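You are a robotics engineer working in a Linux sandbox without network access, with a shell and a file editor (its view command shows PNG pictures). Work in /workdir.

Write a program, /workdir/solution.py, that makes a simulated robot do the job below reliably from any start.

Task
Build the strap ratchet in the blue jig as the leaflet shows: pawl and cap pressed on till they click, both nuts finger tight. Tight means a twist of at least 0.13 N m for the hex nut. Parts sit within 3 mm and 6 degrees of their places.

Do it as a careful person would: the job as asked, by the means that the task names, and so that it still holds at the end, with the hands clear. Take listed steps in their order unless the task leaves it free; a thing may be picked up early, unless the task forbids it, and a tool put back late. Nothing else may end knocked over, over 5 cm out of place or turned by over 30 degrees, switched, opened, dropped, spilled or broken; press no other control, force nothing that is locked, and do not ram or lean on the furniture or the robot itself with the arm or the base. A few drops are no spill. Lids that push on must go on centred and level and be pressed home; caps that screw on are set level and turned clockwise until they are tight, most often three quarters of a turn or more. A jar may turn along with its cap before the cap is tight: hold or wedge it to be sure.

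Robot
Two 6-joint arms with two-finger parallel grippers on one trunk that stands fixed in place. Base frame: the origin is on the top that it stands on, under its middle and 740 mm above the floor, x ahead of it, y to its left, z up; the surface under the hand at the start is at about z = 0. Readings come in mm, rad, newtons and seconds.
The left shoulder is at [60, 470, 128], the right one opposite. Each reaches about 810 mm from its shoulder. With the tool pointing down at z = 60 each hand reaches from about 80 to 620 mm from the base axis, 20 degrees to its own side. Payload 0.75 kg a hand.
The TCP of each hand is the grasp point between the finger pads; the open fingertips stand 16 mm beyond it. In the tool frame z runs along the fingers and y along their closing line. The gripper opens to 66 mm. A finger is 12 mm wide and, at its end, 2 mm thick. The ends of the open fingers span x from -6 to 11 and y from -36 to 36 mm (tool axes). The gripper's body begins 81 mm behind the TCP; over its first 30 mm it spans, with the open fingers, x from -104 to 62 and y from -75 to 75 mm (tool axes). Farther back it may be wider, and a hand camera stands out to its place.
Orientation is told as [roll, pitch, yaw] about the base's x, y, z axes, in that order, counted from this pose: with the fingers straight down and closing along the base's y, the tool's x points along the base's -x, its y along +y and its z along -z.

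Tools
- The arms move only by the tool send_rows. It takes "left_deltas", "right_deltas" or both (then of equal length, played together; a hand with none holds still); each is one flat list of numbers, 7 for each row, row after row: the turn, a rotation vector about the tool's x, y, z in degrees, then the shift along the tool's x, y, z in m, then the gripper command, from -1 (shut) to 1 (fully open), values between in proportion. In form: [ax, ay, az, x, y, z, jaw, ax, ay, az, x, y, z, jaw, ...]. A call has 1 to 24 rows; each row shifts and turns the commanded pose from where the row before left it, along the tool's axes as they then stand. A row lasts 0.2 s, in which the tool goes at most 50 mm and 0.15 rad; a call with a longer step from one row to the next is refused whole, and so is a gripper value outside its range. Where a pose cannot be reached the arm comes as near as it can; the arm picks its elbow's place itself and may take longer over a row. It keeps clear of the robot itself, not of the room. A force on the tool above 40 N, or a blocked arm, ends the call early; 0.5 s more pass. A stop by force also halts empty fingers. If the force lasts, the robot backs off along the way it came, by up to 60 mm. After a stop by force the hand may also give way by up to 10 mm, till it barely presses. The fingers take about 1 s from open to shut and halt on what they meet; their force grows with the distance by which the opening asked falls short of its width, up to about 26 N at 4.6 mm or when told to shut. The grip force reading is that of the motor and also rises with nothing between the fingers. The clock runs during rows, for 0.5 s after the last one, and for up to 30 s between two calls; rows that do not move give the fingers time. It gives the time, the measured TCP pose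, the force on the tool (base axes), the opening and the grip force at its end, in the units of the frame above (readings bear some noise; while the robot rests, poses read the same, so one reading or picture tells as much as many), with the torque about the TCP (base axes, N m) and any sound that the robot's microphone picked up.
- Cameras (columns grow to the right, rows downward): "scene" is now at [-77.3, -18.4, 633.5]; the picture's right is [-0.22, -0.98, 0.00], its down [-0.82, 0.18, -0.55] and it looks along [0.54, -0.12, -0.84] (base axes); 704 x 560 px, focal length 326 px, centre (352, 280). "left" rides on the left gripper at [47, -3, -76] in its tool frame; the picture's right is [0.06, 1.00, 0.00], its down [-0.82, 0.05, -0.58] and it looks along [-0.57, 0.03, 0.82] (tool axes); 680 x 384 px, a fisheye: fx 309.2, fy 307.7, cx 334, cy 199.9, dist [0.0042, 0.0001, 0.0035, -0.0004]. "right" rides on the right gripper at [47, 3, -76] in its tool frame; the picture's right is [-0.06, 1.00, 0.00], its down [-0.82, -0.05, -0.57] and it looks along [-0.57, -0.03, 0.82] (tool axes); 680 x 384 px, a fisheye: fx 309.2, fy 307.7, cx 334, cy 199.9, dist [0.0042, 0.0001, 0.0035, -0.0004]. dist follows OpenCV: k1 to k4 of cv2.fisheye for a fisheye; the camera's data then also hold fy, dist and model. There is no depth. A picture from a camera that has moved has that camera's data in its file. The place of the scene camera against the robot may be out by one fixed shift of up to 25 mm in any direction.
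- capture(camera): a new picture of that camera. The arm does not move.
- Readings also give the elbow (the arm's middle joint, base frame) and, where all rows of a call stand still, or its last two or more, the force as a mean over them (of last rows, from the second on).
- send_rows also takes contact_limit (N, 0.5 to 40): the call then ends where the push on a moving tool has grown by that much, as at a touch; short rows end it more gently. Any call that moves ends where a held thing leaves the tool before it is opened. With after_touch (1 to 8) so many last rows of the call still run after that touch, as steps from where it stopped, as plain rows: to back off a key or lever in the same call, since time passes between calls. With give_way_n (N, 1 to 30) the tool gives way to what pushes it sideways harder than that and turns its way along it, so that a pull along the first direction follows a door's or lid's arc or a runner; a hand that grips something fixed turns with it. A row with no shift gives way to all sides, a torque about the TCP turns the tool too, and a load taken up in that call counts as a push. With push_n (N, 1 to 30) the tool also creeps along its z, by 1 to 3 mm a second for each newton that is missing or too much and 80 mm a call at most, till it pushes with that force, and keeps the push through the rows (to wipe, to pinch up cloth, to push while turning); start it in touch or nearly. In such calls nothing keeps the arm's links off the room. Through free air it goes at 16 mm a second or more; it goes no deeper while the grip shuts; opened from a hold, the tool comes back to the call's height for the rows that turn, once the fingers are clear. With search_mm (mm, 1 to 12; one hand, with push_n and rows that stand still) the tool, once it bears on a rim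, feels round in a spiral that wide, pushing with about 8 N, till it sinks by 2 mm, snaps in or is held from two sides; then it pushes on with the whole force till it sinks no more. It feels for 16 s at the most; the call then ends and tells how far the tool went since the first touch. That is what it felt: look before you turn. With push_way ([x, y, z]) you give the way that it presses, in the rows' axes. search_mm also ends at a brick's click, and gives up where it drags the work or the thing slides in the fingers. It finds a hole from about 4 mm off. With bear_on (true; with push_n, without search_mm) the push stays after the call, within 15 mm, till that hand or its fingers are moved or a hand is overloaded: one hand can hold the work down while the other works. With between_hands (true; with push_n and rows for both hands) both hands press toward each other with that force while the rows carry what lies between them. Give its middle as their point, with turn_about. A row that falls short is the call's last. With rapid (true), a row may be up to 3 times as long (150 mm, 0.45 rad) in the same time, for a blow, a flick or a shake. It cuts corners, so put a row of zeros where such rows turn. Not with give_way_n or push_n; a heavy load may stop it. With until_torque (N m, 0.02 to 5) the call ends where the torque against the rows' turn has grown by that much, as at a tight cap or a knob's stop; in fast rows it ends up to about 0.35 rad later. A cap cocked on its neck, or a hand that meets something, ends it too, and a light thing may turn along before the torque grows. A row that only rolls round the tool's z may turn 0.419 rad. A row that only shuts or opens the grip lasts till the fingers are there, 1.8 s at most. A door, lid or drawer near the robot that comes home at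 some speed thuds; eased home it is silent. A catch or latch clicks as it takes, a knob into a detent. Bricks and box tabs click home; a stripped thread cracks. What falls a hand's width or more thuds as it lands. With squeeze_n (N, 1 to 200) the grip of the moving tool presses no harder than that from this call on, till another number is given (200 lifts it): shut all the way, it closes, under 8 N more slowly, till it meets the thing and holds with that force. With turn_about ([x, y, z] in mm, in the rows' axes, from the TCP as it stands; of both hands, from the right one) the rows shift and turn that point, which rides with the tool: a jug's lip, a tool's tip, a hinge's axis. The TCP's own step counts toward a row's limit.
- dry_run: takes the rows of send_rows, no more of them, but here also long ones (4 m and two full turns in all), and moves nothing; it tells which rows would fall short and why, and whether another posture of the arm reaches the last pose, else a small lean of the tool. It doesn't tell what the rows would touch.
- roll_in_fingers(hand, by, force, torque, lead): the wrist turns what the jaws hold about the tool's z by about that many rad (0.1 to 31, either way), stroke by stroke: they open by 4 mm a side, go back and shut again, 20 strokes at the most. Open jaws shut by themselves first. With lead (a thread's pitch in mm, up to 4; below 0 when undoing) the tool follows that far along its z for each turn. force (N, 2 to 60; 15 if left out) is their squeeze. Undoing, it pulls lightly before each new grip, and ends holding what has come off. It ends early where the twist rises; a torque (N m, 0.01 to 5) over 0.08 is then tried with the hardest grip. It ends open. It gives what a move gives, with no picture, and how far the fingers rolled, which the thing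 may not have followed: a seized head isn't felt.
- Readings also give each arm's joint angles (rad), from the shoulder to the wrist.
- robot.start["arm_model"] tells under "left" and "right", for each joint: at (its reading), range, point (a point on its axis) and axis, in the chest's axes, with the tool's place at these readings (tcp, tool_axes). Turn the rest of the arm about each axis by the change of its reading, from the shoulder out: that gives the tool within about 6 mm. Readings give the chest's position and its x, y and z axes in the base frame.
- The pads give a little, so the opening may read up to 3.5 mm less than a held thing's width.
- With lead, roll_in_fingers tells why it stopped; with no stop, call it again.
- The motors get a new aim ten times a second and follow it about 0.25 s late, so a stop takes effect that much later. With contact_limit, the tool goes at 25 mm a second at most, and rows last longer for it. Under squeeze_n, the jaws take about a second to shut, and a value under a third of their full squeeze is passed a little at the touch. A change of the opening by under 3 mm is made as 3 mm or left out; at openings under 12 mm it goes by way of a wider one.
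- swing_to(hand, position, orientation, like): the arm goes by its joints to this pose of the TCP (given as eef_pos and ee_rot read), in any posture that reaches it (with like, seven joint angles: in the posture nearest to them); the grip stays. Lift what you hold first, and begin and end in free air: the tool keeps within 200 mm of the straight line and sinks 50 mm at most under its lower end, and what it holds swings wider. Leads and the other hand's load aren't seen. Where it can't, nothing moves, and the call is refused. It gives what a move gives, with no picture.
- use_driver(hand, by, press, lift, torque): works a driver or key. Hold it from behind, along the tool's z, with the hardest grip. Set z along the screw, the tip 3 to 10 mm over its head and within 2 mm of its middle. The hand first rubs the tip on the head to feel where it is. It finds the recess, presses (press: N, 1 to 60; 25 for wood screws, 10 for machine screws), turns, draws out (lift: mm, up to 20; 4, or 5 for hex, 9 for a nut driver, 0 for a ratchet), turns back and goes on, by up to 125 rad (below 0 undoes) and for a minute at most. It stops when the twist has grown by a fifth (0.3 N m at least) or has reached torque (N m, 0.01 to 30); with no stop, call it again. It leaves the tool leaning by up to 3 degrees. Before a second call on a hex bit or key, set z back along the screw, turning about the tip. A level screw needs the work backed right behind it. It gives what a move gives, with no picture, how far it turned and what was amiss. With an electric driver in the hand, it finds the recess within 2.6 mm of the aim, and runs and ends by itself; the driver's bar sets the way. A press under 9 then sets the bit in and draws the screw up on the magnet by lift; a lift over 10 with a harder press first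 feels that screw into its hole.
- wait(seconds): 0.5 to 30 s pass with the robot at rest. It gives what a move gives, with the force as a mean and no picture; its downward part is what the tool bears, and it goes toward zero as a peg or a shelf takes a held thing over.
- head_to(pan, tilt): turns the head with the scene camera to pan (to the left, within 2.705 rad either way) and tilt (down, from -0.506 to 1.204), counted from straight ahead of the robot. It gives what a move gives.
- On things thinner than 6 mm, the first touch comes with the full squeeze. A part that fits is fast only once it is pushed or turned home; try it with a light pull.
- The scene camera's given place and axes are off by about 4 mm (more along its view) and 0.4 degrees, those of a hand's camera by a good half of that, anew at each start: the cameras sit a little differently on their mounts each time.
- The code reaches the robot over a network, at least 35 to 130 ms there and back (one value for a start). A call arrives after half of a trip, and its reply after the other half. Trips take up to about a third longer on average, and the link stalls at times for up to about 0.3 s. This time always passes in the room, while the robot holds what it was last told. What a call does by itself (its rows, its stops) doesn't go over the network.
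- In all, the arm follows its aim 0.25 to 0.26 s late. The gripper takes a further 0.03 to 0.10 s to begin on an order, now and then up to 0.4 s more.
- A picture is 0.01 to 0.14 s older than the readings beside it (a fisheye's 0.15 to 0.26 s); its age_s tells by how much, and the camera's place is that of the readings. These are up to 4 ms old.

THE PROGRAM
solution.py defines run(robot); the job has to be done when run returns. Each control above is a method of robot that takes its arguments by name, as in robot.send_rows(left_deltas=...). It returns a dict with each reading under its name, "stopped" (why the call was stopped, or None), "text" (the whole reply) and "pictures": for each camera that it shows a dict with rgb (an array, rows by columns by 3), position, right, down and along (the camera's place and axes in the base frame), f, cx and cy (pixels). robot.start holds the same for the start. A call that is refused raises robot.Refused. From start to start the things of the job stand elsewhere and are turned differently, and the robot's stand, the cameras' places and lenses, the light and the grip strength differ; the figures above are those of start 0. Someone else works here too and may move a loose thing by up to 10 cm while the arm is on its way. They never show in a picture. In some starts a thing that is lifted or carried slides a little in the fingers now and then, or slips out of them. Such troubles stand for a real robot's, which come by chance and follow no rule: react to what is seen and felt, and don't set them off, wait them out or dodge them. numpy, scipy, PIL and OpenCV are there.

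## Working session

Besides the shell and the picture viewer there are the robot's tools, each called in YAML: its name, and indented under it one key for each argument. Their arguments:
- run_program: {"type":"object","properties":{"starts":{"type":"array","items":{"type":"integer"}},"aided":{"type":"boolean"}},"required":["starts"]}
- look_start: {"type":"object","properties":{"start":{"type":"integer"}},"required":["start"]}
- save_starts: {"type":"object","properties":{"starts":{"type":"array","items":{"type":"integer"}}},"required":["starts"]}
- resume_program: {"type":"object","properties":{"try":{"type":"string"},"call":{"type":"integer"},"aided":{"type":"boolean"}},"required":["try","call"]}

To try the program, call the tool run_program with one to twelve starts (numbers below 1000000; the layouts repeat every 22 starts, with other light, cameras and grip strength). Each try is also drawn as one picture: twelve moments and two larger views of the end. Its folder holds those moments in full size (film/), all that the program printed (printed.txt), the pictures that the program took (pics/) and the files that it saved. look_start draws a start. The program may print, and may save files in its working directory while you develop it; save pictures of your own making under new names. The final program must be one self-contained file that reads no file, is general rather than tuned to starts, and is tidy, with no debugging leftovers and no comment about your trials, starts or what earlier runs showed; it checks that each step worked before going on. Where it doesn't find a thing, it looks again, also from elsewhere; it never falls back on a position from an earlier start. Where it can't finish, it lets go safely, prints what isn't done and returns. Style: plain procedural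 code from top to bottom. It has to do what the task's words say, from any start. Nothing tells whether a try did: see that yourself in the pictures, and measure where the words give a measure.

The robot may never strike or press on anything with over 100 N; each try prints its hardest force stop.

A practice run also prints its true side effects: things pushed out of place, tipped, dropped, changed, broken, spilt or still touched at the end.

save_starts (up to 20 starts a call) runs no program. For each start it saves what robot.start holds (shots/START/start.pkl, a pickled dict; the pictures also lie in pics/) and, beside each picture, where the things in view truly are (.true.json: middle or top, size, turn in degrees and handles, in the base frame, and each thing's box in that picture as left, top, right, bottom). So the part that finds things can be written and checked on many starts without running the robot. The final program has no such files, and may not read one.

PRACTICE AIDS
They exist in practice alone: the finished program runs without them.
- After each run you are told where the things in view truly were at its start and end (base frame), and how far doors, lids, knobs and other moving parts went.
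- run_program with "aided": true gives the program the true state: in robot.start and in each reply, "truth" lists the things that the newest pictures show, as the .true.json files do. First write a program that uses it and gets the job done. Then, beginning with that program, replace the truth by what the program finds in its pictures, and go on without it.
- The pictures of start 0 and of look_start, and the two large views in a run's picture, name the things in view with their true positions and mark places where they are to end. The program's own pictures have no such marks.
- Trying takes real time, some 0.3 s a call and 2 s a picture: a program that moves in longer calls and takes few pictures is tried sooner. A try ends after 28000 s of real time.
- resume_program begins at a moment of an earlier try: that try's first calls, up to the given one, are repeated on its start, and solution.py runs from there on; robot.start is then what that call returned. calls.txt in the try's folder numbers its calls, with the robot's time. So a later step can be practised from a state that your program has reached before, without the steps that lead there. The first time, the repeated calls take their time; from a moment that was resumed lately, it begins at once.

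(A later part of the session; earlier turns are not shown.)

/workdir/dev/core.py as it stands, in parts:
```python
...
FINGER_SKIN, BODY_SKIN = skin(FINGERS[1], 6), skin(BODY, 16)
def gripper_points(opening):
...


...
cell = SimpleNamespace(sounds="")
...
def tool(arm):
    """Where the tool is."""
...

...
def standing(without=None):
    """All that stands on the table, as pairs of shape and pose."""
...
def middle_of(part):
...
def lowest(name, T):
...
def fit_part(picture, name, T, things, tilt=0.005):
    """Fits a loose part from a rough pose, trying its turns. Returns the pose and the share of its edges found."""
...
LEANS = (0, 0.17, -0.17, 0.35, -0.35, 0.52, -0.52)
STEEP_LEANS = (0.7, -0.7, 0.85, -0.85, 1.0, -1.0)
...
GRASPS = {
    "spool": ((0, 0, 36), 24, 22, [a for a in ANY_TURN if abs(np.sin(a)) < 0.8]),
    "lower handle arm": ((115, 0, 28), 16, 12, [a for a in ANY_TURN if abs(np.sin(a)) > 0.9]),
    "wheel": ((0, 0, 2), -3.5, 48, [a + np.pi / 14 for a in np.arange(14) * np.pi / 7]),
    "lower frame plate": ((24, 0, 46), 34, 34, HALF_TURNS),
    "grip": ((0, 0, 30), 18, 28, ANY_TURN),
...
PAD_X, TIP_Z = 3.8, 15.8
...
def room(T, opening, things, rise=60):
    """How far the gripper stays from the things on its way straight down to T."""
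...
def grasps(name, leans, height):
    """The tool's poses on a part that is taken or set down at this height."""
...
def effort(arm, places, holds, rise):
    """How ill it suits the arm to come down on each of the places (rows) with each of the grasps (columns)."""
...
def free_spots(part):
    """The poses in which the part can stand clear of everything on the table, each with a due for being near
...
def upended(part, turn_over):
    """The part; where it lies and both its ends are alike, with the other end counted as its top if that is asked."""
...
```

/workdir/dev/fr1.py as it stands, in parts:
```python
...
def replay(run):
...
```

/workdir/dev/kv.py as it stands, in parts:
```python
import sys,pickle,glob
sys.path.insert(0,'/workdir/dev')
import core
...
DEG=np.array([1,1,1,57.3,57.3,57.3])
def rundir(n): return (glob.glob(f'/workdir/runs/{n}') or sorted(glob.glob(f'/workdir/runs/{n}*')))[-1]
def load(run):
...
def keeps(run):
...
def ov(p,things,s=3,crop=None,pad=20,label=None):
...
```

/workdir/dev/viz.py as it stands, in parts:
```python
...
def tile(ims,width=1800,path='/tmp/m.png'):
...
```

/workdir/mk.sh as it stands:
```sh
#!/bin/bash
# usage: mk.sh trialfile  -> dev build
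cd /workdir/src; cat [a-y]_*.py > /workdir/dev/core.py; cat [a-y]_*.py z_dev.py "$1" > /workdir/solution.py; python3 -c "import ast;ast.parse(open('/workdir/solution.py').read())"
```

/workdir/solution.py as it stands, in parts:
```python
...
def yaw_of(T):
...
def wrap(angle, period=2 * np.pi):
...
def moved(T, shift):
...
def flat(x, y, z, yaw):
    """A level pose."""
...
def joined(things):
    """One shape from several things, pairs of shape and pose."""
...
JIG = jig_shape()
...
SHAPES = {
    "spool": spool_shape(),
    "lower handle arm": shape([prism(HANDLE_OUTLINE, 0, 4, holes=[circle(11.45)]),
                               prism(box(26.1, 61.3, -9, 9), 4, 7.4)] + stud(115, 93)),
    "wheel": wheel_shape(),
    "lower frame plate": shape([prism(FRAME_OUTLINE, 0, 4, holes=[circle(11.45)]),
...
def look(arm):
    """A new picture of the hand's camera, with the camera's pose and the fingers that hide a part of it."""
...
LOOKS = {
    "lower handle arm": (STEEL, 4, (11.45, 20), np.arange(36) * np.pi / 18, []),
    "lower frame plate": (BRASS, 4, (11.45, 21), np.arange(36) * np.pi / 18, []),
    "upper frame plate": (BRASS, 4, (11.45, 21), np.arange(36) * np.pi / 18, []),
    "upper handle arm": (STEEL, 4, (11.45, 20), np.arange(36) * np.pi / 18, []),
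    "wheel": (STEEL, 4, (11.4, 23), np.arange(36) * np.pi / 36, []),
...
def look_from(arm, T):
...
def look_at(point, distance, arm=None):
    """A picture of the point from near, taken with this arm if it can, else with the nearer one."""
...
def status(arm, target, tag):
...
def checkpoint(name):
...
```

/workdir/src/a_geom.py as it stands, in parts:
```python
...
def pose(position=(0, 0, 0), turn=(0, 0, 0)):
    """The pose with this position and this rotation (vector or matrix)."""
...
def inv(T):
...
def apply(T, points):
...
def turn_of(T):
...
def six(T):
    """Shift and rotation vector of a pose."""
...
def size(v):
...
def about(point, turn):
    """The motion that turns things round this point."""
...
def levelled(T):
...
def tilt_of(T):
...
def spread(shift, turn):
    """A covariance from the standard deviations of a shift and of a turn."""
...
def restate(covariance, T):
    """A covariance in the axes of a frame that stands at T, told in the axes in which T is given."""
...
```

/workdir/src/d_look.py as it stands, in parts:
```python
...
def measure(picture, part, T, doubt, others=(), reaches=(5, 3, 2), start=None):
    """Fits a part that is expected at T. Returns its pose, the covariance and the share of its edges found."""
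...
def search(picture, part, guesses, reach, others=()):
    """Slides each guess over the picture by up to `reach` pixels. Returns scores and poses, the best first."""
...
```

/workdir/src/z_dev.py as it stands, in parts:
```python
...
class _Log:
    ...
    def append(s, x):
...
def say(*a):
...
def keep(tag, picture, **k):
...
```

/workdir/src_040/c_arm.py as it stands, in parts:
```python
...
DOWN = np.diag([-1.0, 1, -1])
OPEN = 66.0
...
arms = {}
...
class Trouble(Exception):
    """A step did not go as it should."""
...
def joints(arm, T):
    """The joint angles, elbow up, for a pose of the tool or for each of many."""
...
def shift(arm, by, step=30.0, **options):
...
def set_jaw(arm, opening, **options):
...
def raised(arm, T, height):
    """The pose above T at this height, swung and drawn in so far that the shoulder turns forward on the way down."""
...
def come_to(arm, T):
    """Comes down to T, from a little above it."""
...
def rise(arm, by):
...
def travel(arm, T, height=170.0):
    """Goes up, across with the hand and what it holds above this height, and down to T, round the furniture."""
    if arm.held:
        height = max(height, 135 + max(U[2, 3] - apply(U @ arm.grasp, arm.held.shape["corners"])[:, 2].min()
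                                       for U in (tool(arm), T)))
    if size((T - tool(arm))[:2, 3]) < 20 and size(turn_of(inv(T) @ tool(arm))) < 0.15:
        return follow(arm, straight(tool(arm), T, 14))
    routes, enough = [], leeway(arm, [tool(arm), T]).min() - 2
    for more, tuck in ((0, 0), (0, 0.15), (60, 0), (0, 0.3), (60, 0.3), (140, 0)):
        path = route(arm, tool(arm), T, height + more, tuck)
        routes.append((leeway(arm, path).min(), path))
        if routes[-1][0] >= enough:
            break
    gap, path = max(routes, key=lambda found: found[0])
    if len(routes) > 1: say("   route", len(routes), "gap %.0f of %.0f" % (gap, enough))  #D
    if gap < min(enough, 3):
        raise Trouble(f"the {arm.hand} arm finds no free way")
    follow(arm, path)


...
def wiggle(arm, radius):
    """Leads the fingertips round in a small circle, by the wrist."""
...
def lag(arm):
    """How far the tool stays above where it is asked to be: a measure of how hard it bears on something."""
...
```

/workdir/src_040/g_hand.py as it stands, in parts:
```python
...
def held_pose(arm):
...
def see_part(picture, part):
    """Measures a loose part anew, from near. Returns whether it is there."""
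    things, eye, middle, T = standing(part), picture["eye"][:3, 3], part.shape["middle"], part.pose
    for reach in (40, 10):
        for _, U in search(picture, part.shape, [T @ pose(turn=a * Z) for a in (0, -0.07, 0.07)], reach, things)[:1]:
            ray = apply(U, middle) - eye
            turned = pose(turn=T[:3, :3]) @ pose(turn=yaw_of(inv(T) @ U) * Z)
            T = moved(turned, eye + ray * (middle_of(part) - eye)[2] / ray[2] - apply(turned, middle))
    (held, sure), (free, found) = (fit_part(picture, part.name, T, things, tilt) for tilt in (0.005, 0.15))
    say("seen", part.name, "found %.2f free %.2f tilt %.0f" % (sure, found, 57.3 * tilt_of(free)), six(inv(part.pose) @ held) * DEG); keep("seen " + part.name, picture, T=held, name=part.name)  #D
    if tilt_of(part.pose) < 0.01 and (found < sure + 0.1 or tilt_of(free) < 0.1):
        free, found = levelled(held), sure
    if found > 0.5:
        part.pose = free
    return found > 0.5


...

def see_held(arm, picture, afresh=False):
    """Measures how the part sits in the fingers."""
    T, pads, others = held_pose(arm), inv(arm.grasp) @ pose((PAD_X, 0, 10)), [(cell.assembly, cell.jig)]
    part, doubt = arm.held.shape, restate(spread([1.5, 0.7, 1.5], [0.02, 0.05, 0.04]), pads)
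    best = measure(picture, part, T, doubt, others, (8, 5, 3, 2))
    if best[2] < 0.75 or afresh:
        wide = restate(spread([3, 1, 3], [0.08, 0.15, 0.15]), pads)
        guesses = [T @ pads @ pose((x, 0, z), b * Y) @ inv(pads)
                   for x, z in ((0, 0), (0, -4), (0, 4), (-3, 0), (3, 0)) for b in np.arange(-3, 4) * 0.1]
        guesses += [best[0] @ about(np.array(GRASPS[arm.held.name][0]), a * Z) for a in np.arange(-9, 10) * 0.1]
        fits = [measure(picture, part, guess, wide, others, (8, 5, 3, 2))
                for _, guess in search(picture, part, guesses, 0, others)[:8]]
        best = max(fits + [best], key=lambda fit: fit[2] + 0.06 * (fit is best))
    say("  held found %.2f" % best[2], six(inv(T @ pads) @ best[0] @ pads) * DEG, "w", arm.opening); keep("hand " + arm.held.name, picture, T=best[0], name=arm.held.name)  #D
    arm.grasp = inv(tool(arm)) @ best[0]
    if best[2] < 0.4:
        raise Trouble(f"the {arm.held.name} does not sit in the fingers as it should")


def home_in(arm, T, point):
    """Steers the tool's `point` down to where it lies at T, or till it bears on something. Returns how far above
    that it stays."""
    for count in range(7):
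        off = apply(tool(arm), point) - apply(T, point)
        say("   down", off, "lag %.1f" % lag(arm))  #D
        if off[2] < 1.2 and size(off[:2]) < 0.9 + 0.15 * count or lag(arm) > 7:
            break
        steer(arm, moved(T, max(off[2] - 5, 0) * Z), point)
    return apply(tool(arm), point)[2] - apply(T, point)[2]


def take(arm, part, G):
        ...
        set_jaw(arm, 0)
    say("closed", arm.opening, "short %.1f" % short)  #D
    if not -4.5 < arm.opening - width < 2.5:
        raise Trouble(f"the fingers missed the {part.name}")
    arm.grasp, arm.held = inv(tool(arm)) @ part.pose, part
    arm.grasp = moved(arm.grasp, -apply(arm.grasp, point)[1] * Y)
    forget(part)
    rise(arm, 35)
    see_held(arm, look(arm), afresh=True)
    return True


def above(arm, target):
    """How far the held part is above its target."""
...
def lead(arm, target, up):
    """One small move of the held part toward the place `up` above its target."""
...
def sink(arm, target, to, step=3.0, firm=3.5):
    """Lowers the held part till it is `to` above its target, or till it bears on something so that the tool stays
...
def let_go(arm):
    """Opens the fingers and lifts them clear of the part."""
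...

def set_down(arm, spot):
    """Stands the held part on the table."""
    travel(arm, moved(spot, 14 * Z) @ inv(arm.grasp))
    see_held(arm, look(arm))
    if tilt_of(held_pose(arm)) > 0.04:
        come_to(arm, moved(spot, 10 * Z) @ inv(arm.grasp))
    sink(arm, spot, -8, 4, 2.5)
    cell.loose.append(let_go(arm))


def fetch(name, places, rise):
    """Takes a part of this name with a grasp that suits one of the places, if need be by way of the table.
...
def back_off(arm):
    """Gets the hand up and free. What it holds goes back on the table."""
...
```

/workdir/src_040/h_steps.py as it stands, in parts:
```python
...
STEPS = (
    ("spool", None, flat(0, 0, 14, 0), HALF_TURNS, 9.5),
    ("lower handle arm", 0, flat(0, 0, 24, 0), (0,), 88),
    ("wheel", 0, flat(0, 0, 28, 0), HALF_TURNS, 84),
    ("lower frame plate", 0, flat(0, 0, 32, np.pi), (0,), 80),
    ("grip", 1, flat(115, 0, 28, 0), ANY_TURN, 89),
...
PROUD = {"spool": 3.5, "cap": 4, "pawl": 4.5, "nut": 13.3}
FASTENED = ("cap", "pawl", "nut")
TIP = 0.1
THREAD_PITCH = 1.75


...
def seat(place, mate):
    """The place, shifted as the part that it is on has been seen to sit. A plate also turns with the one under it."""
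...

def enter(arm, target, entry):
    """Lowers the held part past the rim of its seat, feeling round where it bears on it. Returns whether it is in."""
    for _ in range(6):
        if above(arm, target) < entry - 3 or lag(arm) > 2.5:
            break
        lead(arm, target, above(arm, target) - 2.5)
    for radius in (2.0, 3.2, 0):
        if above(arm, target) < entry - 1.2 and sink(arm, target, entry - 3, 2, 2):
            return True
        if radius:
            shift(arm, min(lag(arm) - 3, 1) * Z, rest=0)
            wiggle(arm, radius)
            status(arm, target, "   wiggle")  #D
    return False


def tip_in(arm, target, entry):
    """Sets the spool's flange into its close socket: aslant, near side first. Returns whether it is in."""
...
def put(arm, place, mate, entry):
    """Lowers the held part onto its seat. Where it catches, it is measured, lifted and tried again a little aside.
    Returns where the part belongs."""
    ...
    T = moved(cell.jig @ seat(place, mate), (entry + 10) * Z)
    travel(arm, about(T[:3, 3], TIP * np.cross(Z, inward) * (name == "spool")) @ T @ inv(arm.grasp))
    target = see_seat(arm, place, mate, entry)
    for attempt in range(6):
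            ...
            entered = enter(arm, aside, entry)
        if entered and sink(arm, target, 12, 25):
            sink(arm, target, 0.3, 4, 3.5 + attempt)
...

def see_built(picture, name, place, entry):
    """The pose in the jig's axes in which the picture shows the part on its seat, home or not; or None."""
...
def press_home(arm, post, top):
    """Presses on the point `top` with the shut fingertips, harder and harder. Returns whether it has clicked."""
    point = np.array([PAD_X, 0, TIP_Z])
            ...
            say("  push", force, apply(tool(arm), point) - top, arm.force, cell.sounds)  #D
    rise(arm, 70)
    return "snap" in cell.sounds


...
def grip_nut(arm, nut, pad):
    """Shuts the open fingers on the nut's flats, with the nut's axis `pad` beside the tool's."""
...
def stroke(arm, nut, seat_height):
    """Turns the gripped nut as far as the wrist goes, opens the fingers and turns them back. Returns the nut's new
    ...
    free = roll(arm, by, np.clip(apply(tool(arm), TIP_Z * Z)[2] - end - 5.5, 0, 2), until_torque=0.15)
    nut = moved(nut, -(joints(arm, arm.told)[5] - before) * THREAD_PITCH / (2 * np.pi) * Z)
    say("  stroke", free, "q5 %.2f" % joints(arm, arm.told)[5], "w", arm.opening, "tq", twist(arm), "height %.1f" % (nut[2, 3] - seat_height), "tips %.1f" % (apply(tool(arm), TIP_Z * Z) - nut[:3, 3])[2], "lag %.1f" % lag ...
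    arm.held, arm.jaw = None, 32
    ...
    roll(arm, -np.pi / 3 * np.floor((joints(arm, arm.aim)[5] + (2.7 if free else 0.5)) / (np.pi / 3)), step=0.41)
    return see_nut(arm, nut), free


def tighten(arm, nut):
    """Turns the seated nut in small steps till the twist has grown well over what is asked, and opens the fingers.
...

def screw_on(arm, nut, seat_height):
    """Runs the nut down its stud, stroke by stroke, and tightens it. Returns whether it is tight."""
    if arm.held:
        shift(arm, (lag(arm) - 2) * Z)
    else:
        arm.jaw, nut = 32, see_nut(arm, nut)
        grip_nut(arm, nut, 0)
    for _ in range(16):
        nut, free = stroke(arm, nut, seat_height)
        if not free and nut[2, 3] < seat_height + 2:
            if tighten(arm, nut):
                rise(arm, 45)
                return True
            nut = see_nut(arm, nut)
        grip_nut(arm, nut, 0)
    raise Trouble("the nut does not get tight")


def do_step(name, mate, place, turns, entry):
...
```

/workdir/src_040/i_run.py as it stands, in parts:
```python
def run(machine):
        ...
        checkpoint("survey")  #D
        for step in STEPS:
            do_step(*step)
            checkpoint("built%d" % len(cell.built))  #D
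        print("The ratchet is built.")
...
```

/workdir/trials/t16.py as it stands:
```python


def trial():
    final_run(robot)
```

View /tmp/m.png

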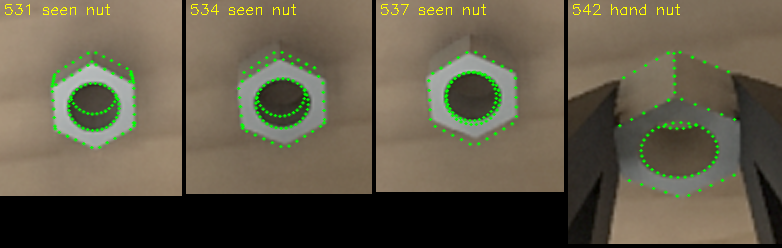

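```bash
cd /workdir && cat > dev/ed.py <<'EOF'
def sub(path, old, new, count=1):
    path='/workdir/src/'+path if '/' not in path else path
    s=open(path).read()
    assert s.count(old)==count, (path, old, s.count(old))
    open(path,'w').write(s.replace(old,new))
def fn(path, name, new):
    """replace top-level function"""
    import re
    path='/workdir/src/'+path
    s=open(path).read()
    m=re.search(r'^def %s\(.*?(?=^\S|\Z)'%name, s, re.S|re.M) if False else None
    i=s.index('def %s('%name); j=i+4
    m=re.search(r'\n\n+(?=\S)', s[j:])
    end=j+m.start()+1 if m else len(s)
    open(path,'w').write(s[:i]+new.strip('\n')+'\n'+s[end:] if new.strip() else s[:i]+s[end:].lstrip('\n'))
EOF
python3 - <<'EOF'
import sys; sys.path.insert(0,'/workdir/dev')
from ed import *
sub('g_hand.py','''    (held, sure), (free, found) = (fit_part(picture, part.name, T, things, tilt) for tilt in (0.005, 0.15))
''','''    stood = about(apply(T, middle), turn_of(levelled(T) @ inv(T)) * (tilt_of(T) < 0.6)) @ T
    held, sure = fit_part(picture, part.name, stood, things)
    free, found = fit_part(picture, part.name, T, things, 0.15)
''')
sub('g_hand.py','''    if tilt_of(part.pose) < 0.01 and (found < sure + 0.1 or tilt_of(free) < 0.1):''','''    if tilt_of(held) < 0.05 and (found < sure + 0.15 or tilt_of(free) < 0.1):''')
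fn('g_hand.py','see_held','''
def see_held(arm, picture, afresh=False):
    """Measures how the part sits in the fingers, where it may have turned or slid down. Returns whether it shows."""
    T, pads, others = held_pose(arm), inv(arm.grasp) @ pose((PAD_X, 0, 10)), [(cell.assembly, cell.jig)]
    part, point = arm.held.shape, np.array(GRASPS[arm.held.name][0])
    near, wide = (restate(spread(*doubt), pads) for doubt in (([1.5, 0.7, 1.5], [0.02, 0.05, 0.04]),
                                                              ([3, 1, 3], [0.08, 0.15, 0.15])))
    best = measure(picture, part, T, near, others, (8, 5, 3, 2))
    drops = np.arange(0, part["corners"][:, 2].max() - pads[2, 3] + 8, 3)
    turned = [T @ pads @ pose((x, 0, z), b * Y) @ inv(pads)
              for x, z in ((0, 0), (0, -4), (0, 4), (-3, 0), (3, 0)) for b in np.arange(-3, 4) * 0.1]
    slid = [T @ pose(-drop * Z) for drop in drops] + [best[0] @ about(point, a * Z) for a in np.arange(-9, 10) * 0.1]
    both = [T @ pads @ pose(turn=b * Y) @ inv(pads) @ pose(-drop * Z) for drop in drops for b in np.arange(-8, 9) * 0.1]
    for guesses, reach, enough in ((turned + slid, 0, 1 if afresh else 0.75), (both, 8, 0.55)):
        if best[2] < enough:
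            fits = [measure(picture, part, guess, wide, others, (8, 5, 3, 2))
                    for _, guess in search(picture, part, guesses, reach, others)[:8]]
            best = max(fits + [best], key=lambda fit: fit[2] + 0.06 * (fit is best))
    say("  held found %.2f" % best[2], six(inv(T @ pads) @ best[0] @ pads) * DEG, "w", arm.opening); keep("hand " + arm.held.name, picture, T=best[0], name=arm.held.name, was=T)  #D
    if best[2] > 0.45:
        arm.grasp = inv(tool(arm)) @ best[0]
    return best[2] > 0.45
''')
EOF
./mk.sh /workdir/trials/t16.py
cat > dev/hd.py <<'EOF'
"""hd.py RUN [n...] : replay see_held on kept 'hand' pictures"""
import sys; sys.path.insert(0,'/workdir/dev')
from kv import *
import os,time
core.say=lambda *a:print(*a); core.keep=lambda *a,**k:None; core.DEG=DEG
run=sys.argv[1]; ns=[int(a) for a in sys.argv[2:]]
K=keeps(run); ims=[]
d=pickle.load(open(rundir(run)+'/ck_survey.pkl','rb')); cell.__dict__.update(d['cell'].__dict__)
for p in K:
    if p['tag'].startswith('hand') and (not ns or p['n'] in ns):
        arm=p['arm']; t=time.time(); print(p['n'],p['tag'],end=' ')
        if 'G' in os.environ and ims: arm.grasp=G0
        G0=arm.grasp.copy()
        ok=see_held(arm,p,True); print('    %.1fs'%(time.time()-t), six(inv(p['T'])@held_pose(arm))*DEG) if size(six(inv(p['T'])@held_pose(arm))*DEG)>1.5 else 0
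        ims.append(ov(p,[(arm.held.shape,held_pose(arm))],1,(0,0,680,384)))
if ns: viz.tile(ims,1400)
EOF
G=1 python3 dev/hd.py 040_start11 192 194 199
```

```text
192 hand lower handle arm   held found 0.76 [ 0.98  0.37 34.21  0.47 -4.71 -0.4 ] w 11.1
    0.5s [ 41.15 -88.58 -37.91  -0.6    0.39  47.86]
194 hand lower handle arm   held found 0.76 [ 1.61 -0.06 32.89  0.88 -4.06 -0.31] w 11.1
    0.5s [ 41.54 -87.74 -37.46  -0.93  -0.66  47.73]
199 hand lower handle arm   held found 0.83 [ 3.08 -0.41 22.43  1.16 -4.01 -1.76] w 11.2
    0.4s [  83.7  -111.01  -25.86    1.94    1.93   75.55]
```

View /tmp/m.png

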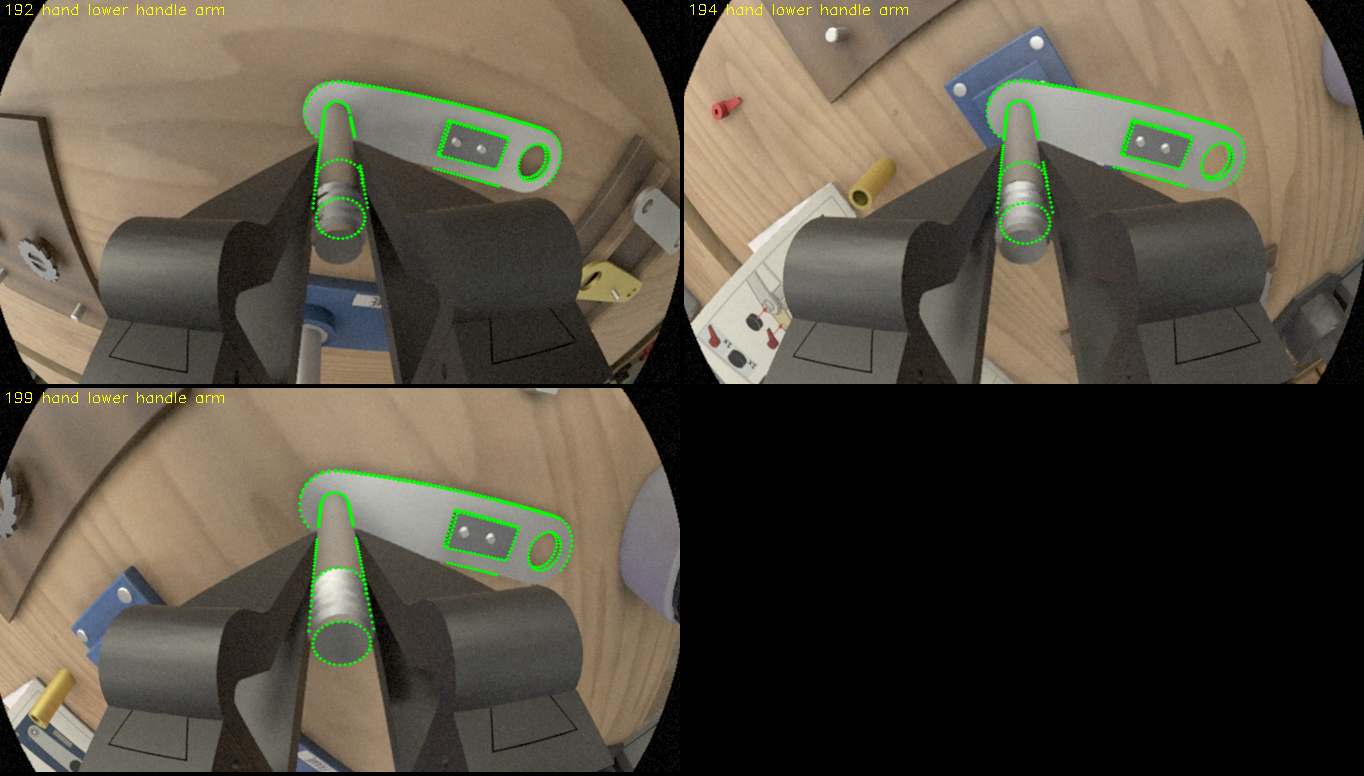

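```bash
cd /workdir && python3 - <<'EOF'
import sys; sys.path.insert(0,'/workdir/dev')
from ed import *
fn('g_hand.py','see_held','''
def see_held(arm, picture):
    """Measures how the part sits in the fingers, where it may have turned or slid down. Returns whether it shows."""
    part, point, others = arm.held.shape, np.array(GRASPS[arm.held.name][0]), [(cell.assembly, cell.jig)]
    T, pads = held_pose(arm), tool(arm) @ pose((PAD_X, 0, 10))
    near, wide = (restate(spread(*doubt), inv(T) @ pads) for doubt in (([1.5, 0.7, 1.5], [0.02, 0.05, 0.04]),
                                                                       ([3, 1, 3], [0.08, 0.15, 0.15])))
    best = measure(picture, part, T, near, others, (8, 5, 3, 2))
    drops = np.arange(-9, part["corners"][:, 2].max() - apply(inv(T), pads[:3, 3])[2] + 8, 3)
    for count in range(4):
        last, U = best, best[0]
        guesses = [pads @ pose((x, 0, z), b * Y) @ inv(pads) @ U
                   for x, z in ((0, 0), (0, -4), (0, 4), (-3, 0), (3, 0)) for b in np.arange(-3, 4) * 0.1]
        guesses += [U @ pose(-drop * Z) for drop in drops] + [U @ about(point, a * Z) for a in np.arange(-9, 10) * 0.1]
        if count == 1 and best[2] < 0.55:
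            guesses = [pads @ pose(turn=b * Y) @ inv(pads) @ T @ pose(-drop * Z)
                       for drop in drops for b in np.arange(-8, 9) * 0.1]
        fits = [measure(picture, part, guess, wide, others, (8, 5, 3, 2))
                for _, guess in search(picture, part, guesses, 6 * (count > 0), others)[:8]]
        best = max(fits + [last], key=lambda fit: fit[2] + (0.06 - 0.04 * (count > 0)) * (fit is last))
        if best is last and (count or best[2] > 0.55):
            break
    say("  held found %.2f" % best[2], six(inv(pads) @ best[0] @ inv(T) @ pads) * DEG, "w", arm.opening, "rounds", count); keep("hand " + arm.held.name, picture, T=best[0], name=arm.held.name, was=T)  #D
    if best[2] > 0.45:
        arm.grasp = inv(tool(arm)) @ best[0]
    return best[2] > 0.45
''')
EOF
./mk.sh /workdir/trials/t16.py; sed -i 's/see_held(arm,p,True)/see_held(arm,p)/' dev/hd.py
G=1 python3 dev/hd.py 040_start11 192 194 199; python3 dev/hd.py 040_start6 | cut -c1-150 | grep -B1 "^    " | head -60
```

```text
192 hand lower handle arm   held found 0.78 [ 1.79  0.2  33.42  1.06 -6.36 -0.22] w 11.1 rounds 2
    1.3s [ 41.26 -88.12 -37.36   1.11   0.97  47.72]
194 hand lower handle arm   held found 0.76 [ 1.99  0.02 33.28  1.12 -5.57 -0.28] w 11.1 rounds 1
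    0.9s [ 41.39 -87.65 -37.5    0.44   0.11  47.71]
199 hand lower handle arm   held found 0.83 [ 3.09 -0.4  22.43  1.15 -4.   -1.75] w 11.2 rounds 2
    2.5s [  83.7  -111.01  -25.84    1.93    1.93   75.54]
244 hand grip   held found 0.90 [ 0.19 -0.8  -0.09  4.89 -0.21 30.23] w 26.9 rounds 1
    0.5s [ -0.03  -0.2    0.13   0.18  -0.12 -32.25]
--
393 hand cap   held found 0.96 [ -0.43  -1.44  -0.11 -17.86   1.37 -48.18] w 29.9 rounds 1
    0.4s [-0.2  -0.05  0.18 -0.11  0.35 51.36]
```

View /tmp/m.png

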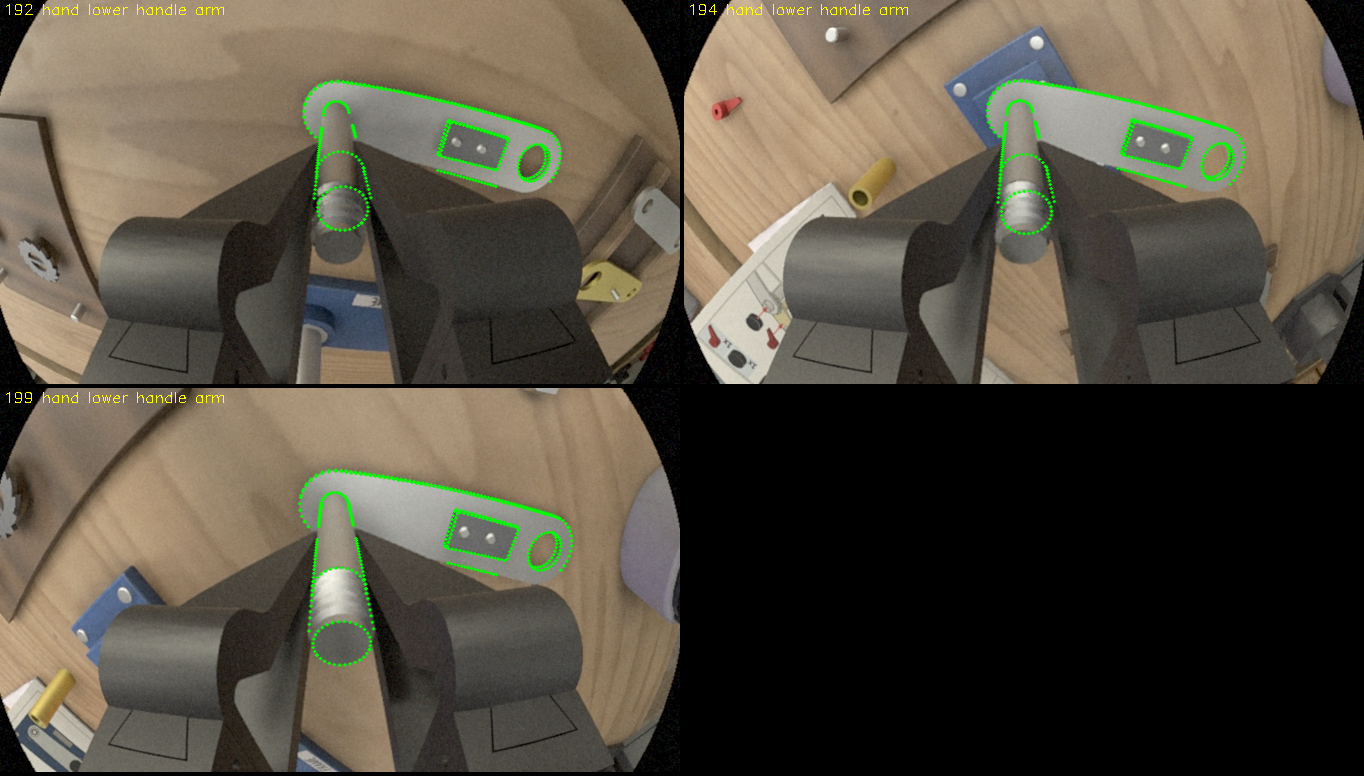

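```bash
cd /workdir && python3 - <<'EOF'
import sys; sys.path.insert(0,'/workdir/dev')
from ed import *
sub('g_hand.py','''        guesses += [U @ pose(-drop * Z) for drop in drops] + [U @ about(point, a * Z) for a in np.arange(-9, 10) * 0.1]
''','''        guesses += [U @ pose(-drop * Z) for drop in drops] + [U @ about(point, a * Z) for a in spins]
''')
sub('g_hand.py','''    for count in range(4):
        last, U''','''    spins = np.arange(-9, 10) * 0.1 if len(LOOKS[arm.held.name][3]) > 1 else ()
    for count in range(4):
        last, U''')
sub('g_hand.py','''def home_in(arm, T, point):''','''def check_hold(arm):
    """Looks whether the part still sits in the fingers much as it did."""
    before = inv(arm.grasp)
    shows = see_held(arm, look(arm))
    slide = apply(arm.grasp @ before, (PAD_X, 0, 10)) - (PAD_X, 0, 10)
    if not shows or size(slide) > 9 or size(turn_of(before @ arm.grasp)[:2]) > 0.3:
        raise Trouble(f"the {arm.held.name} has slid in the fingers")


def home_in(arm, T, point):''')
sub('g_hand.py','''    see_held(arm, look(arm), afresh=True)
''','''    check_hold(arm)
''')
fn('g_hand.py','set_down','''
def hover(arm, T):
    """Carries the held part to a little above T."""
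    T = T @ inv(arm.grasp)
    travel(arm, raised(arm, T, T[2, 3] + 30))


def set_down(arm, spot):
    """Stands the held part on the table."""
    hover(arm, moved(spot, 12 * Z))
    if see_held(arm, look(arm)):
        come_to(arm, moved(spot, 12 * Z) @ inv(arm.grasp))
    sink(arm, spot, -8, 4, 2.5)
    cell.loose.append(let_go(arm))
''')
sub('c_arm.py','135 + max(','145 + max(')
sub('h_steps.py','''    see_held(arm, picture)
''','''    if not see_held(arm, picture):
        raise Trouble(f"the {arm.held.name} does not show in the fingers")
''')
fn('h_steps.py','enter','''
def enter(arm, target, entry):
    """Lowers the held part past the rim of its seat, feeling round where it bears on it. Returns whether it is in."""
    inside = THREAD_START if arm.held.name == "nut" else entry - 3
    for _ in range(6):
        if above(arm, target) < inside or lag(arm) > 2.5:
            break
        lead(arm, target, above(arm, target) - 2.5)
    for radius in (2.0, 3.2, 0):
        if above(arm, target) < max(entry - 1.2, inside) and sink(arm, target, inside, 2, 2):
            return True
        if radius:
            shift(arm, min(lag(arm) - 3, 1) * Z, rest=0)
            wiggle(arm, radius)
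            status(arm, target, "   wiggle")  #D
    return False
''')
sub('h_steps.py','''THREAD_PITCH = 1.75
''','''THREAD_PITCH, THREAD_START = 1.75, 13.0
''')
sub('h_steps.py','''    travel(arm, about(T[:3, 3], TIP * np.cross(Z, inward) * (name == "spool")) @ T @ inv(arm.grasp))
''','''    T = about(T[:3, 3], TIP * np.cross(Z, inward) * (name == "spool")) @ T
    hover(arm, T)
    check_hold(arm)
    if name == "nut" and tilt_of(arm.grasp) < np.pi - 0.09:
        raise Trouble("the nut sits askew in the fingers")
    come_to(arm, T @ inv(arm.grasp))
''')
sub('h_steps.py','''        if entered and sink(arm, target, 12, 25):''','''        if entered and name != "nut" and sink(arm, target, 12, 25):''')
fn('h_steps.py','see_nut','''
def see_nut(arm, nut, seat_height):
    """The pose of the nut on its stud, turned as nearly like the tool as its six sides allow. Far down the thread it
    hardly shows against the steel under it, but it cannot have come off."""
    picture, yaw = look(arm), yaw_of(tool(arm) @ pose(turn=DOWN))
    doubt = spread([1, 1, 1.5], [0.02, 0.02, 0.15])
    fits = [measure(picture, SHAPES["nut"], flat(*nut[:3, 3] + z * Z, yaw + a), doubt, [(cell.assembly, cell.jig)],
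                    (7, 5, 3, 2)) for z in (0, 2) for a in (0, 0.35, -0.35)]
    T, _, found = max(fits, key=lambda fit: fit[2])
    say("   nut %.2f" % found, T[:3, 3] - nut[:3, 3], "to tool", apply(inv(tool(arm)) @ T, 6 * Z), "yaw %.0f" % (57.3 * wrap(yaw_of(T) - yaw, np.pi / 3))); keep("nut", picture, T=T, name="nut")  #D
    if found < 0.45 and nut[2, 3] > seat_height + 8:
        raise Trouble("the nut is not on its stud")
    T = T if found > 0.45 else nut
    cell.threaded = inv(cell.jig) @ T if T[2, 3] < seat_height + 8 else None
    return flat(*T[:3, 3], yaw + wrap(yaw_of(T) - yaw, np.pi / 3))
''')
sub('h_steps.py','''    nut = moved(nut, -(joints(arm, arm.told)[5] - before) * THREAD_PITCH / (2 * np.pi) * Z)
''','''    turned = joints(arm, arm.told)[5] - before
    nut = moved(levelled(nut), -turned * THREAD_PITCH / (2 * np.pi) * Z) @ pose(turn=-turned * Z)
''')
sub('h_steps.py','return see_nut(arm, nut), free','return see_nut(arm, nut, seat_height), free')
fn('h_steps.py','screw_on','''
def screw_on(arm, nut, seat_height):
    """Runs the nut down its stud, stroke by stroke, and tightens it. Returns its pose."""
    if arm.held:
        shift(arm, (lag(arm) - 2) * Z)
    else:
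        arm.jaw, nut = 32, see_nut(arm, nut, seat_height)
        grip_nut(arm, nut, 0)
    for _ in range(16):
        nut, free = stroke(arm, nut, seat_height)
        if not free and nut[2, 3] < seat_height + 4:
            if tighten(arm, nut):
                rise(arm, 45)
                return nut
            nut = see_nut(arm, nut, seat_height)
        grip_nut(arm, nut, 0)
    raise Trouble("the nut does not get tight")
''')
fn('h_steps.py','do_step','''
def check_built(arm, picture, name, place, turns, entry):
    """The pose, in the jig's axes, of the part where it is seen to sit on its seat; else None."""
    T = see_built(picture, name, place, entry)
    if T is None:
        picture = look_at(apply(cell.jig @ place, SHAPES[name]["middle"]), 190, arm) or picture
        T = see_built(picture, name, place, entry)
    if T is None:
        return cell.threaded
    off = inv(place) @ T
    if off[2, 3] < PROUD.get(name, 2) + 0.5 and (len(turns) > 2 or abs(wrap(yaw_of(off), 2 * np.pi / len(turns))) < 0.08):
        return T
    say("MISPLACED", name)  #D
    cell.loose.append(SimpleNamespace(name=name, shape=SHAPES[name], pose=cell.jig @ T))
    return None


def do_step(name, mate, place, turns, entry):
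    """Works at a step of the leaflet till the part is seen to sit in its place, and is fast where it has to be.
    Returns its turn there."""
    post, troubled, cell.threaded = None, False, None
    for _ in range(14):
        try:
            for each in arms.values() if troubled else ():
                post = None if each.held else post
                back_off(each)
            troubled = False
            if post is None:
                seated = cell.jig @ seat(place, mate)
                arm, chosen = fetch(name, [seated @ pose(turn=a * Z) for a in turns], entry + 22)
                post, cell.sounds = chosen @ inv(arm.grasp), ""
                checkpoint("held%d" % len(cell.built))  #D
                target = put(arm, place @ inv(seated) @ chosen, mate, entry)
                post = target @ inv(arm.grasp)
                if name == "nut":
                    return yaw_of(inv(cell.jig) @ screw_on(arm, held_pose(arm), target[2, 3]))
                let_go(arm)
                set_jaw(arm, OPEN, rest=0)
                picture = look(arm)
            else:
                top = apply(cell.jig @ place, SHAPES[name]["corners"])[:, 2].max()
                picture = look_from(arm, raised(arm, post, max(post[2, 3] + 45, top + 35)))
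            T = check_built(arm, picture, name, seat(place, mate), turns, entry)
            if T is None:
                post = None
            elif name == "nut":
                return yaw_of(inv(cell.jig) @ screw_on(arm, cell.jig @ T, (cell.jig @ place)[2, 3]))
            elif name in ("cap", "pawl") and "snap" not in cell.sounds:
                press_home(arm, post, apply(cell.jig @ T, 13 * Z))
            else:
                return yaw_of(T)
        except Trouble as trouble:
            say("TROUBLE", trouble)  #D
            troubled = True
    raise Trouble(f"the {name} does not get into its place")
''')
fn('h_steps.py','sits','')
sub('h_steps.py','''FASTENED = ("cap", "pawl", "nut")
''','')
sub('h_steps.py','''harder and harder. Returns whether it has clicked."""''','''harder and harder, till it clicks."""''')
sub('h_steps.py','''    rise(arm, 70)
    return "snap" in cell.sounds
''','''    rise(arm, 70)
''')
sub('i_run.py','''        for step in STEPS:
            do_step(*step)
''','''        for name, mate, place, turns, entry in STEPS:
            turn = do_step(name, mate, place, turns, entry)
            cell.built.append((SHAPES[name], flat(*seat(place, mate)[:3, 3], turn)))
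            cell.assembly = joined([(JIG, np.eye(4))] + cell.built)
''')
EOF
./mk.sh /workdir/trials/t16.py; python3 dev/names.py solution.py; ./lg.sh 040_start0 0 400 '=====|TROUBLE|Stopp|hint|sweep' 30
```

```text
unused ['_os', 'restore']
109 sweep 29 unseen 225 missing ['grip', 'upper handle arm'] [('lower h', 1.01), ('lower f', 0.8), ('upper f', 0.9), ('wheel', 0.95), ('wheel', 0.92), ('spool',
112 hint grip 1.00 [440.65 -259.87 6.66] near [(0.95, 97), (0.95, 84), (0.95, 83), (0.96, 96)]
116 sweep 1 unseen 835 missing [] [('upper h', 0.95)]
116 ===== spool plan right from [379. -172. 48.] tilt 0 lean -0 turn -15 to [247. -102. 15.] [1.1 0.52 1.54 0. 1.09 -0.21]
120 ===== spool plan right from [378. -171. 47.] tilt 0 lean -0 turn -45 to [247. -102. 15.] [1.1 0.52 1.54 0. 1.09 0.31]
144 ===== lower handle arm plan_relay left from [311. 178. 68.] tilt 0 lean -0 turn 75 to [125. -70. 0.] [-1.43 0.59 1.51 -0. 1.04 1.98]
167 ===== lower handle arm plan right from [126. -17. 45.] tilt 0 lean -0 turn 75 to [247. -102. 25.] [0.92 0.23 1.94 -0. 0.97 1.18]
202 ===== wheel plan right from [272. -336. 22.] tilt 0 lean -0 turn -13 to [247. -102. 29.] [1.1 0.54 1.56 -0. 1.05 -0.25]
231 ===== lower frame plate plan left from [239. 179. 56.] tilt 0 lean 30 turn 180 to [248. -102. 33.] [-1.18 0.73 1.18 -0.28 0.77 0.54]
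264 TROUBLE no hand can get at the grip
268 TROUBLE no hand can get at the grip
272 TROUBLE no hand can get at the grip
276 TROUBLE no hand can get at the grip
280 TROUBLE no hand can get at the grip
284 TROUBLE no hand can get at the grip
288 TROUBLE no hand can get at the grip
292 TROUBLE no hand can get at the grip
296 TROUBLE no hand can get at the grip
300 TROUBLE no hand can get at the grip
Stopped: the grip does not get into its place. Not done: grip, sleeve, upper frame plate, wheel, upper handle arm, cap, pawl, nut, nut.
```

```bash
cd /workdir
cat > dev/pl3.py <<'EOF'
import sys; sys.path.insert(0,'/workdir/dev')
from kv import *
import time
d=pickle.load(open(rundir(sys.argv[1])+'/ck_%s.pkl'%sys.argv[2],'rb')); arms.update(d['arms']); cell.__dict__.update(d['cell'].__dict__)
core.passable=lambda a,T:True
name,mate,place,turns,entry=STEPS[len(cell.built)]
seated=cell.jig@seat(place,mate); places=[seated@pose(turn=a*Z) for a in turns]
for part in [p for p in cell.loose if p.name==name]:
  for flip in (0,1):
    upended(part,flip)
    print(name,middle_of(part),part.pose[:3,2],lowest(name,part.pose))
    holds=grasps(name,LEANS+STEEP_LEANS,0); things=standing(part)+cell.stands
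    spots,dues=free_spots(part); print(len(spots))
    for arm in arms.values():
        a=effort(arm,[part.pose],holds,35)[0]; b=effort(arm,spots,holds,25)
        ok=np.flatnonzero(np.isfinite(a)); print(arm.hand,len(ok),np.isfinite(a+b).sum())
        for g in ok[np.argsort(a[ok])][:8]:
            T=part.pose@holds[g]; P=apply(T,gripper_points(40))
            print('  cost %.2f'%a[g],'lean %.0f'%(180-57.3*tilt_of(holds[g])),'room %.1f'%room(T,40,things),'low %.1f body %.1f'%(P[:,2].min(),apply(T,BODY_SKIN)[:,2].min()),np.isfinite(b[:,g]).sum(),joints(arm,T))
print([(p.name,middle_of(p).round()) for p in cell.loose])
EOF
python3 dev/pl3.py 040_start0 built4
```

```text
grip [ 440.72 -263.95    7.36] [-0.97 -0.19 -0.11] -10.351809673993824
1081
left 0 0
right 8 1961
  cost 3.25 lean 57 room 0.0 low -7.1 body 20.4 239 [ 0.73  0.5   1.95 -1.28  0.56  1.57]
  cost 3.36 lean 57 room 0.0 low -7.0 body 11.4 230 [ 0.74  0.5   1.97 -1.32  0.55 -1.53]
  cost 4.12 lean 57 room 0.0 low -11.6 body -2.0 230 [ 0.83  0.6   1.85 -1.25  0.84  1.48]
  cost 4.22 lean 57 room 0.0 low -11.5 body 1.7 225 [ 0.84  0.6   1.88 -1.27  0.83 -1.63]
  cost 5.00 lean 57 room 0.0 low -24.4 body -24.4 239 [ 0.9   0.73  1.75 -1.26  1.09  1.4 ]
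  cost 5.10 lean 57 room 0.0 low -19.9 body -19.9 230 [ 0.91  0.73  1.77 -1.27  1.08 -1.72]
  cost 5.70 lean 49 room 0.0 low -35.6 body -35.6 290 [ 0.92  0.72  1.85 -1.47  1.07  1.59]
  cost 5.74 lean 49 room 0.0 low -30.4 body -30.4 278 [ 0.92  0.72  1.88 -1.48  1.06 -1.52]
grip [ 440.72 -263.95    7.36] [0.97 0.19 0.11] -10.351809673993824
1081
left 0 0
right 26 7068
  cost 0.77 lean 57 room -30.5 low -2.7 body 49.7 224 [0.44 0.93 1.05 0.11 1.61 0.23]
  cost 1.47 lean 49 room -46.7 low -2.8 body 28.9 291 [0.43 1.05 0.88 0.14 1.81 0.23]
  cost 1.59 lean 57 room 0.0 low -8.1 body 41.2 230 [0.36 0.91 1.11 0.29 1.56 0.  ]
  cost 1.81 lean 57 room 0.0 low -8.0 body 41.5 229 [ 0.52  0.99  0.96 -0.06  1.71  0.43]
  cost 2.14 lean 49 room 0.0 low -8.2 body 21.2 278 [0.36 1.03 0.94 0.3  1.76 0.02]
  cost 2.60 lean 57 room 0.0 low -12.5 body 21.6 225 [ 0.28  0.93  1.14  0.48  1.57 -0.23]
  cost 2.62 lean 40 room 0.0 low -2.7 body 7.6 338 [0.42 1.18 0.69 0.17 2.01 0.24]
  cost 2.66 lean 49 room 0.0 low -8.1 body 21.4 277 [ 0.5   1.1   0.79 -0.01  1.9   0.42]
[('upper frame plate', array([161., 195.,  27.])), ('wheel', array([ 296., -435.,   24.])), ('sleeve', array([  10., -147.,   25.])), ('pawl', array([ 129., -181.,    8.])), ('cap', array([ 289., -502.,   12.])), ('nut', array([338., -88.,   7.])), ('nut', array([339., -44.,   8.])), ('grip', array([ 441., -264.,    7.])), ('upper handle arm', array([ 88., 210.,  23.]))]
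```

View /workdir/start0/pics/000_scene.png

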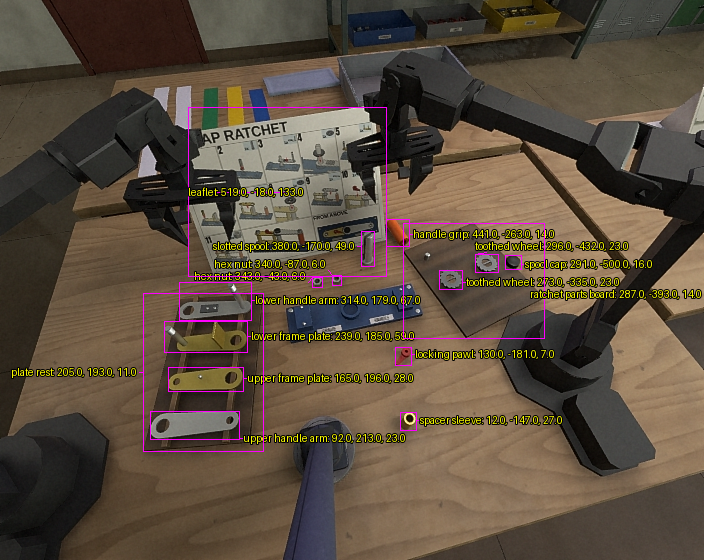

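```bash
cd /workdir && python3 - <<'EOF'
import sys; sys.path.insert(0,'/workdir/dev')
from kv import *
from PIL import Image
import collections
Z0={}
for s in range(22):
    th=json.load(open(f'/workdir/shots/{s}/pics/000_scene.true.json'))['things']
    for t in th: Z0.setdefault(t['name'],[]).append((s,t))
print(Z0['hex nut'][0])
ims=[]
for n,L in Z0.items():
    key=[k for k in L[0][1] if 'middle' in k or k=='top']
    if not key: continue
    z=np.array([t[key[0]][2] for s,t in L]); med=np.median(z)
    odd=[(s,t[key[0]]) for (s,t),zz in zip(L,z) if abs(zz-med)>0.9]
    print(n,len(L),med,odd)
EOF
```

```text
(0, {'name': 'hex nut', 'centre': [343.0, -43.0, 6.0], 'size': [19.0, 22.0, 12.0], 'yaw': 50.0, 'tilt': 0, 'foot_top_z': [0.0, 12.0], 'box': [312, 277, 322, 287]})
```

```bash
cd /workdir && python3 - <<'EOF'
import sys; sys.path.insert(0,'/workdir/dev')
from kv import *
ims=[]
for s in range(22):
    th=json.load(open(f'/workdir/shots/{s}/pics/000_scene.true.json'))['things']
    for t in th:
        if t.get('tilt',0)>1: 
            print(s,t)
            im=cv2.imread(f'/workdir/shots/{s}/pics/000_scene.png')[...,::-1]; b=t['box']; x,y=(b[0]+b[2])//2,(b[1]+b[3])//2
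            ims.append(cv2.resize(np.ascontiguousarray(im[max(y-50,0):y+50,max(x-60,0):x+60]),None,fx=3.5,fy=3.5,interpolation=cv2.INTER_CUBIC))
    print(s,len(th),end='; ')
viz.tile(ims,1400)
EOF
```

```text
0 {'name': 'handle grip', 'centre': [441.0, -263.0, 14.0], 'size': [28.0, 28.0, 70.0], 'yaw': 101.0, 'tilt': 90, 'foot_top_z': [-4.0, 31.0], 'box': [386, 219, 409, 246]}
0 16; 1 15; 2 16; 3 16; 4 16; 5 16; 6 16; 7 16; 8 {'name': 'handle grip', 'centre': [445.0, -569.0, 14.0], 'size': [28.0, 28.0, 70.0], 'yaw': 14.0, 'tilt': 90, 'foot_top_z': [-5.0, 34.0], 'box': [517, 177, 545, 193]}
8 {'name': 'hex nut', 'centre': [247.0, -341.0, 11.0], 'size': [19.0, 22.0, 12.0], 'yaw': -133.0, 'tilt': 41, 'foot_top_z': [-3.0, 25.0], 'box': [469, 245, 478, 253]}
8 16; 9 16; 10 {'name': 'handle grip', 'centre': [367.0, -191.0, 14.0], 'size': [28.0, 28.0, 70.0], 'yaw': 2.0, 'tilt': 90, 'foot_top_z': [-6.0, 33.0], 'box': [399, 278, 430, 291]}
10 16; 11 16; 12 16; 13 15; 14 16; 15 {'name': 'locking pawl', 'centre': [413.0, -254.0, 5.0], 'size': [40.0, 22.0, 13.0], 'yaw': -13.0, 'tilt': 90, 'foot_top_z': [-15.0, 25.0], 'box': [418, 207, 424, 219]}
15 16; 16 16; 17 16; 18 16; 19 16; 20 16; 21 16; 
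```

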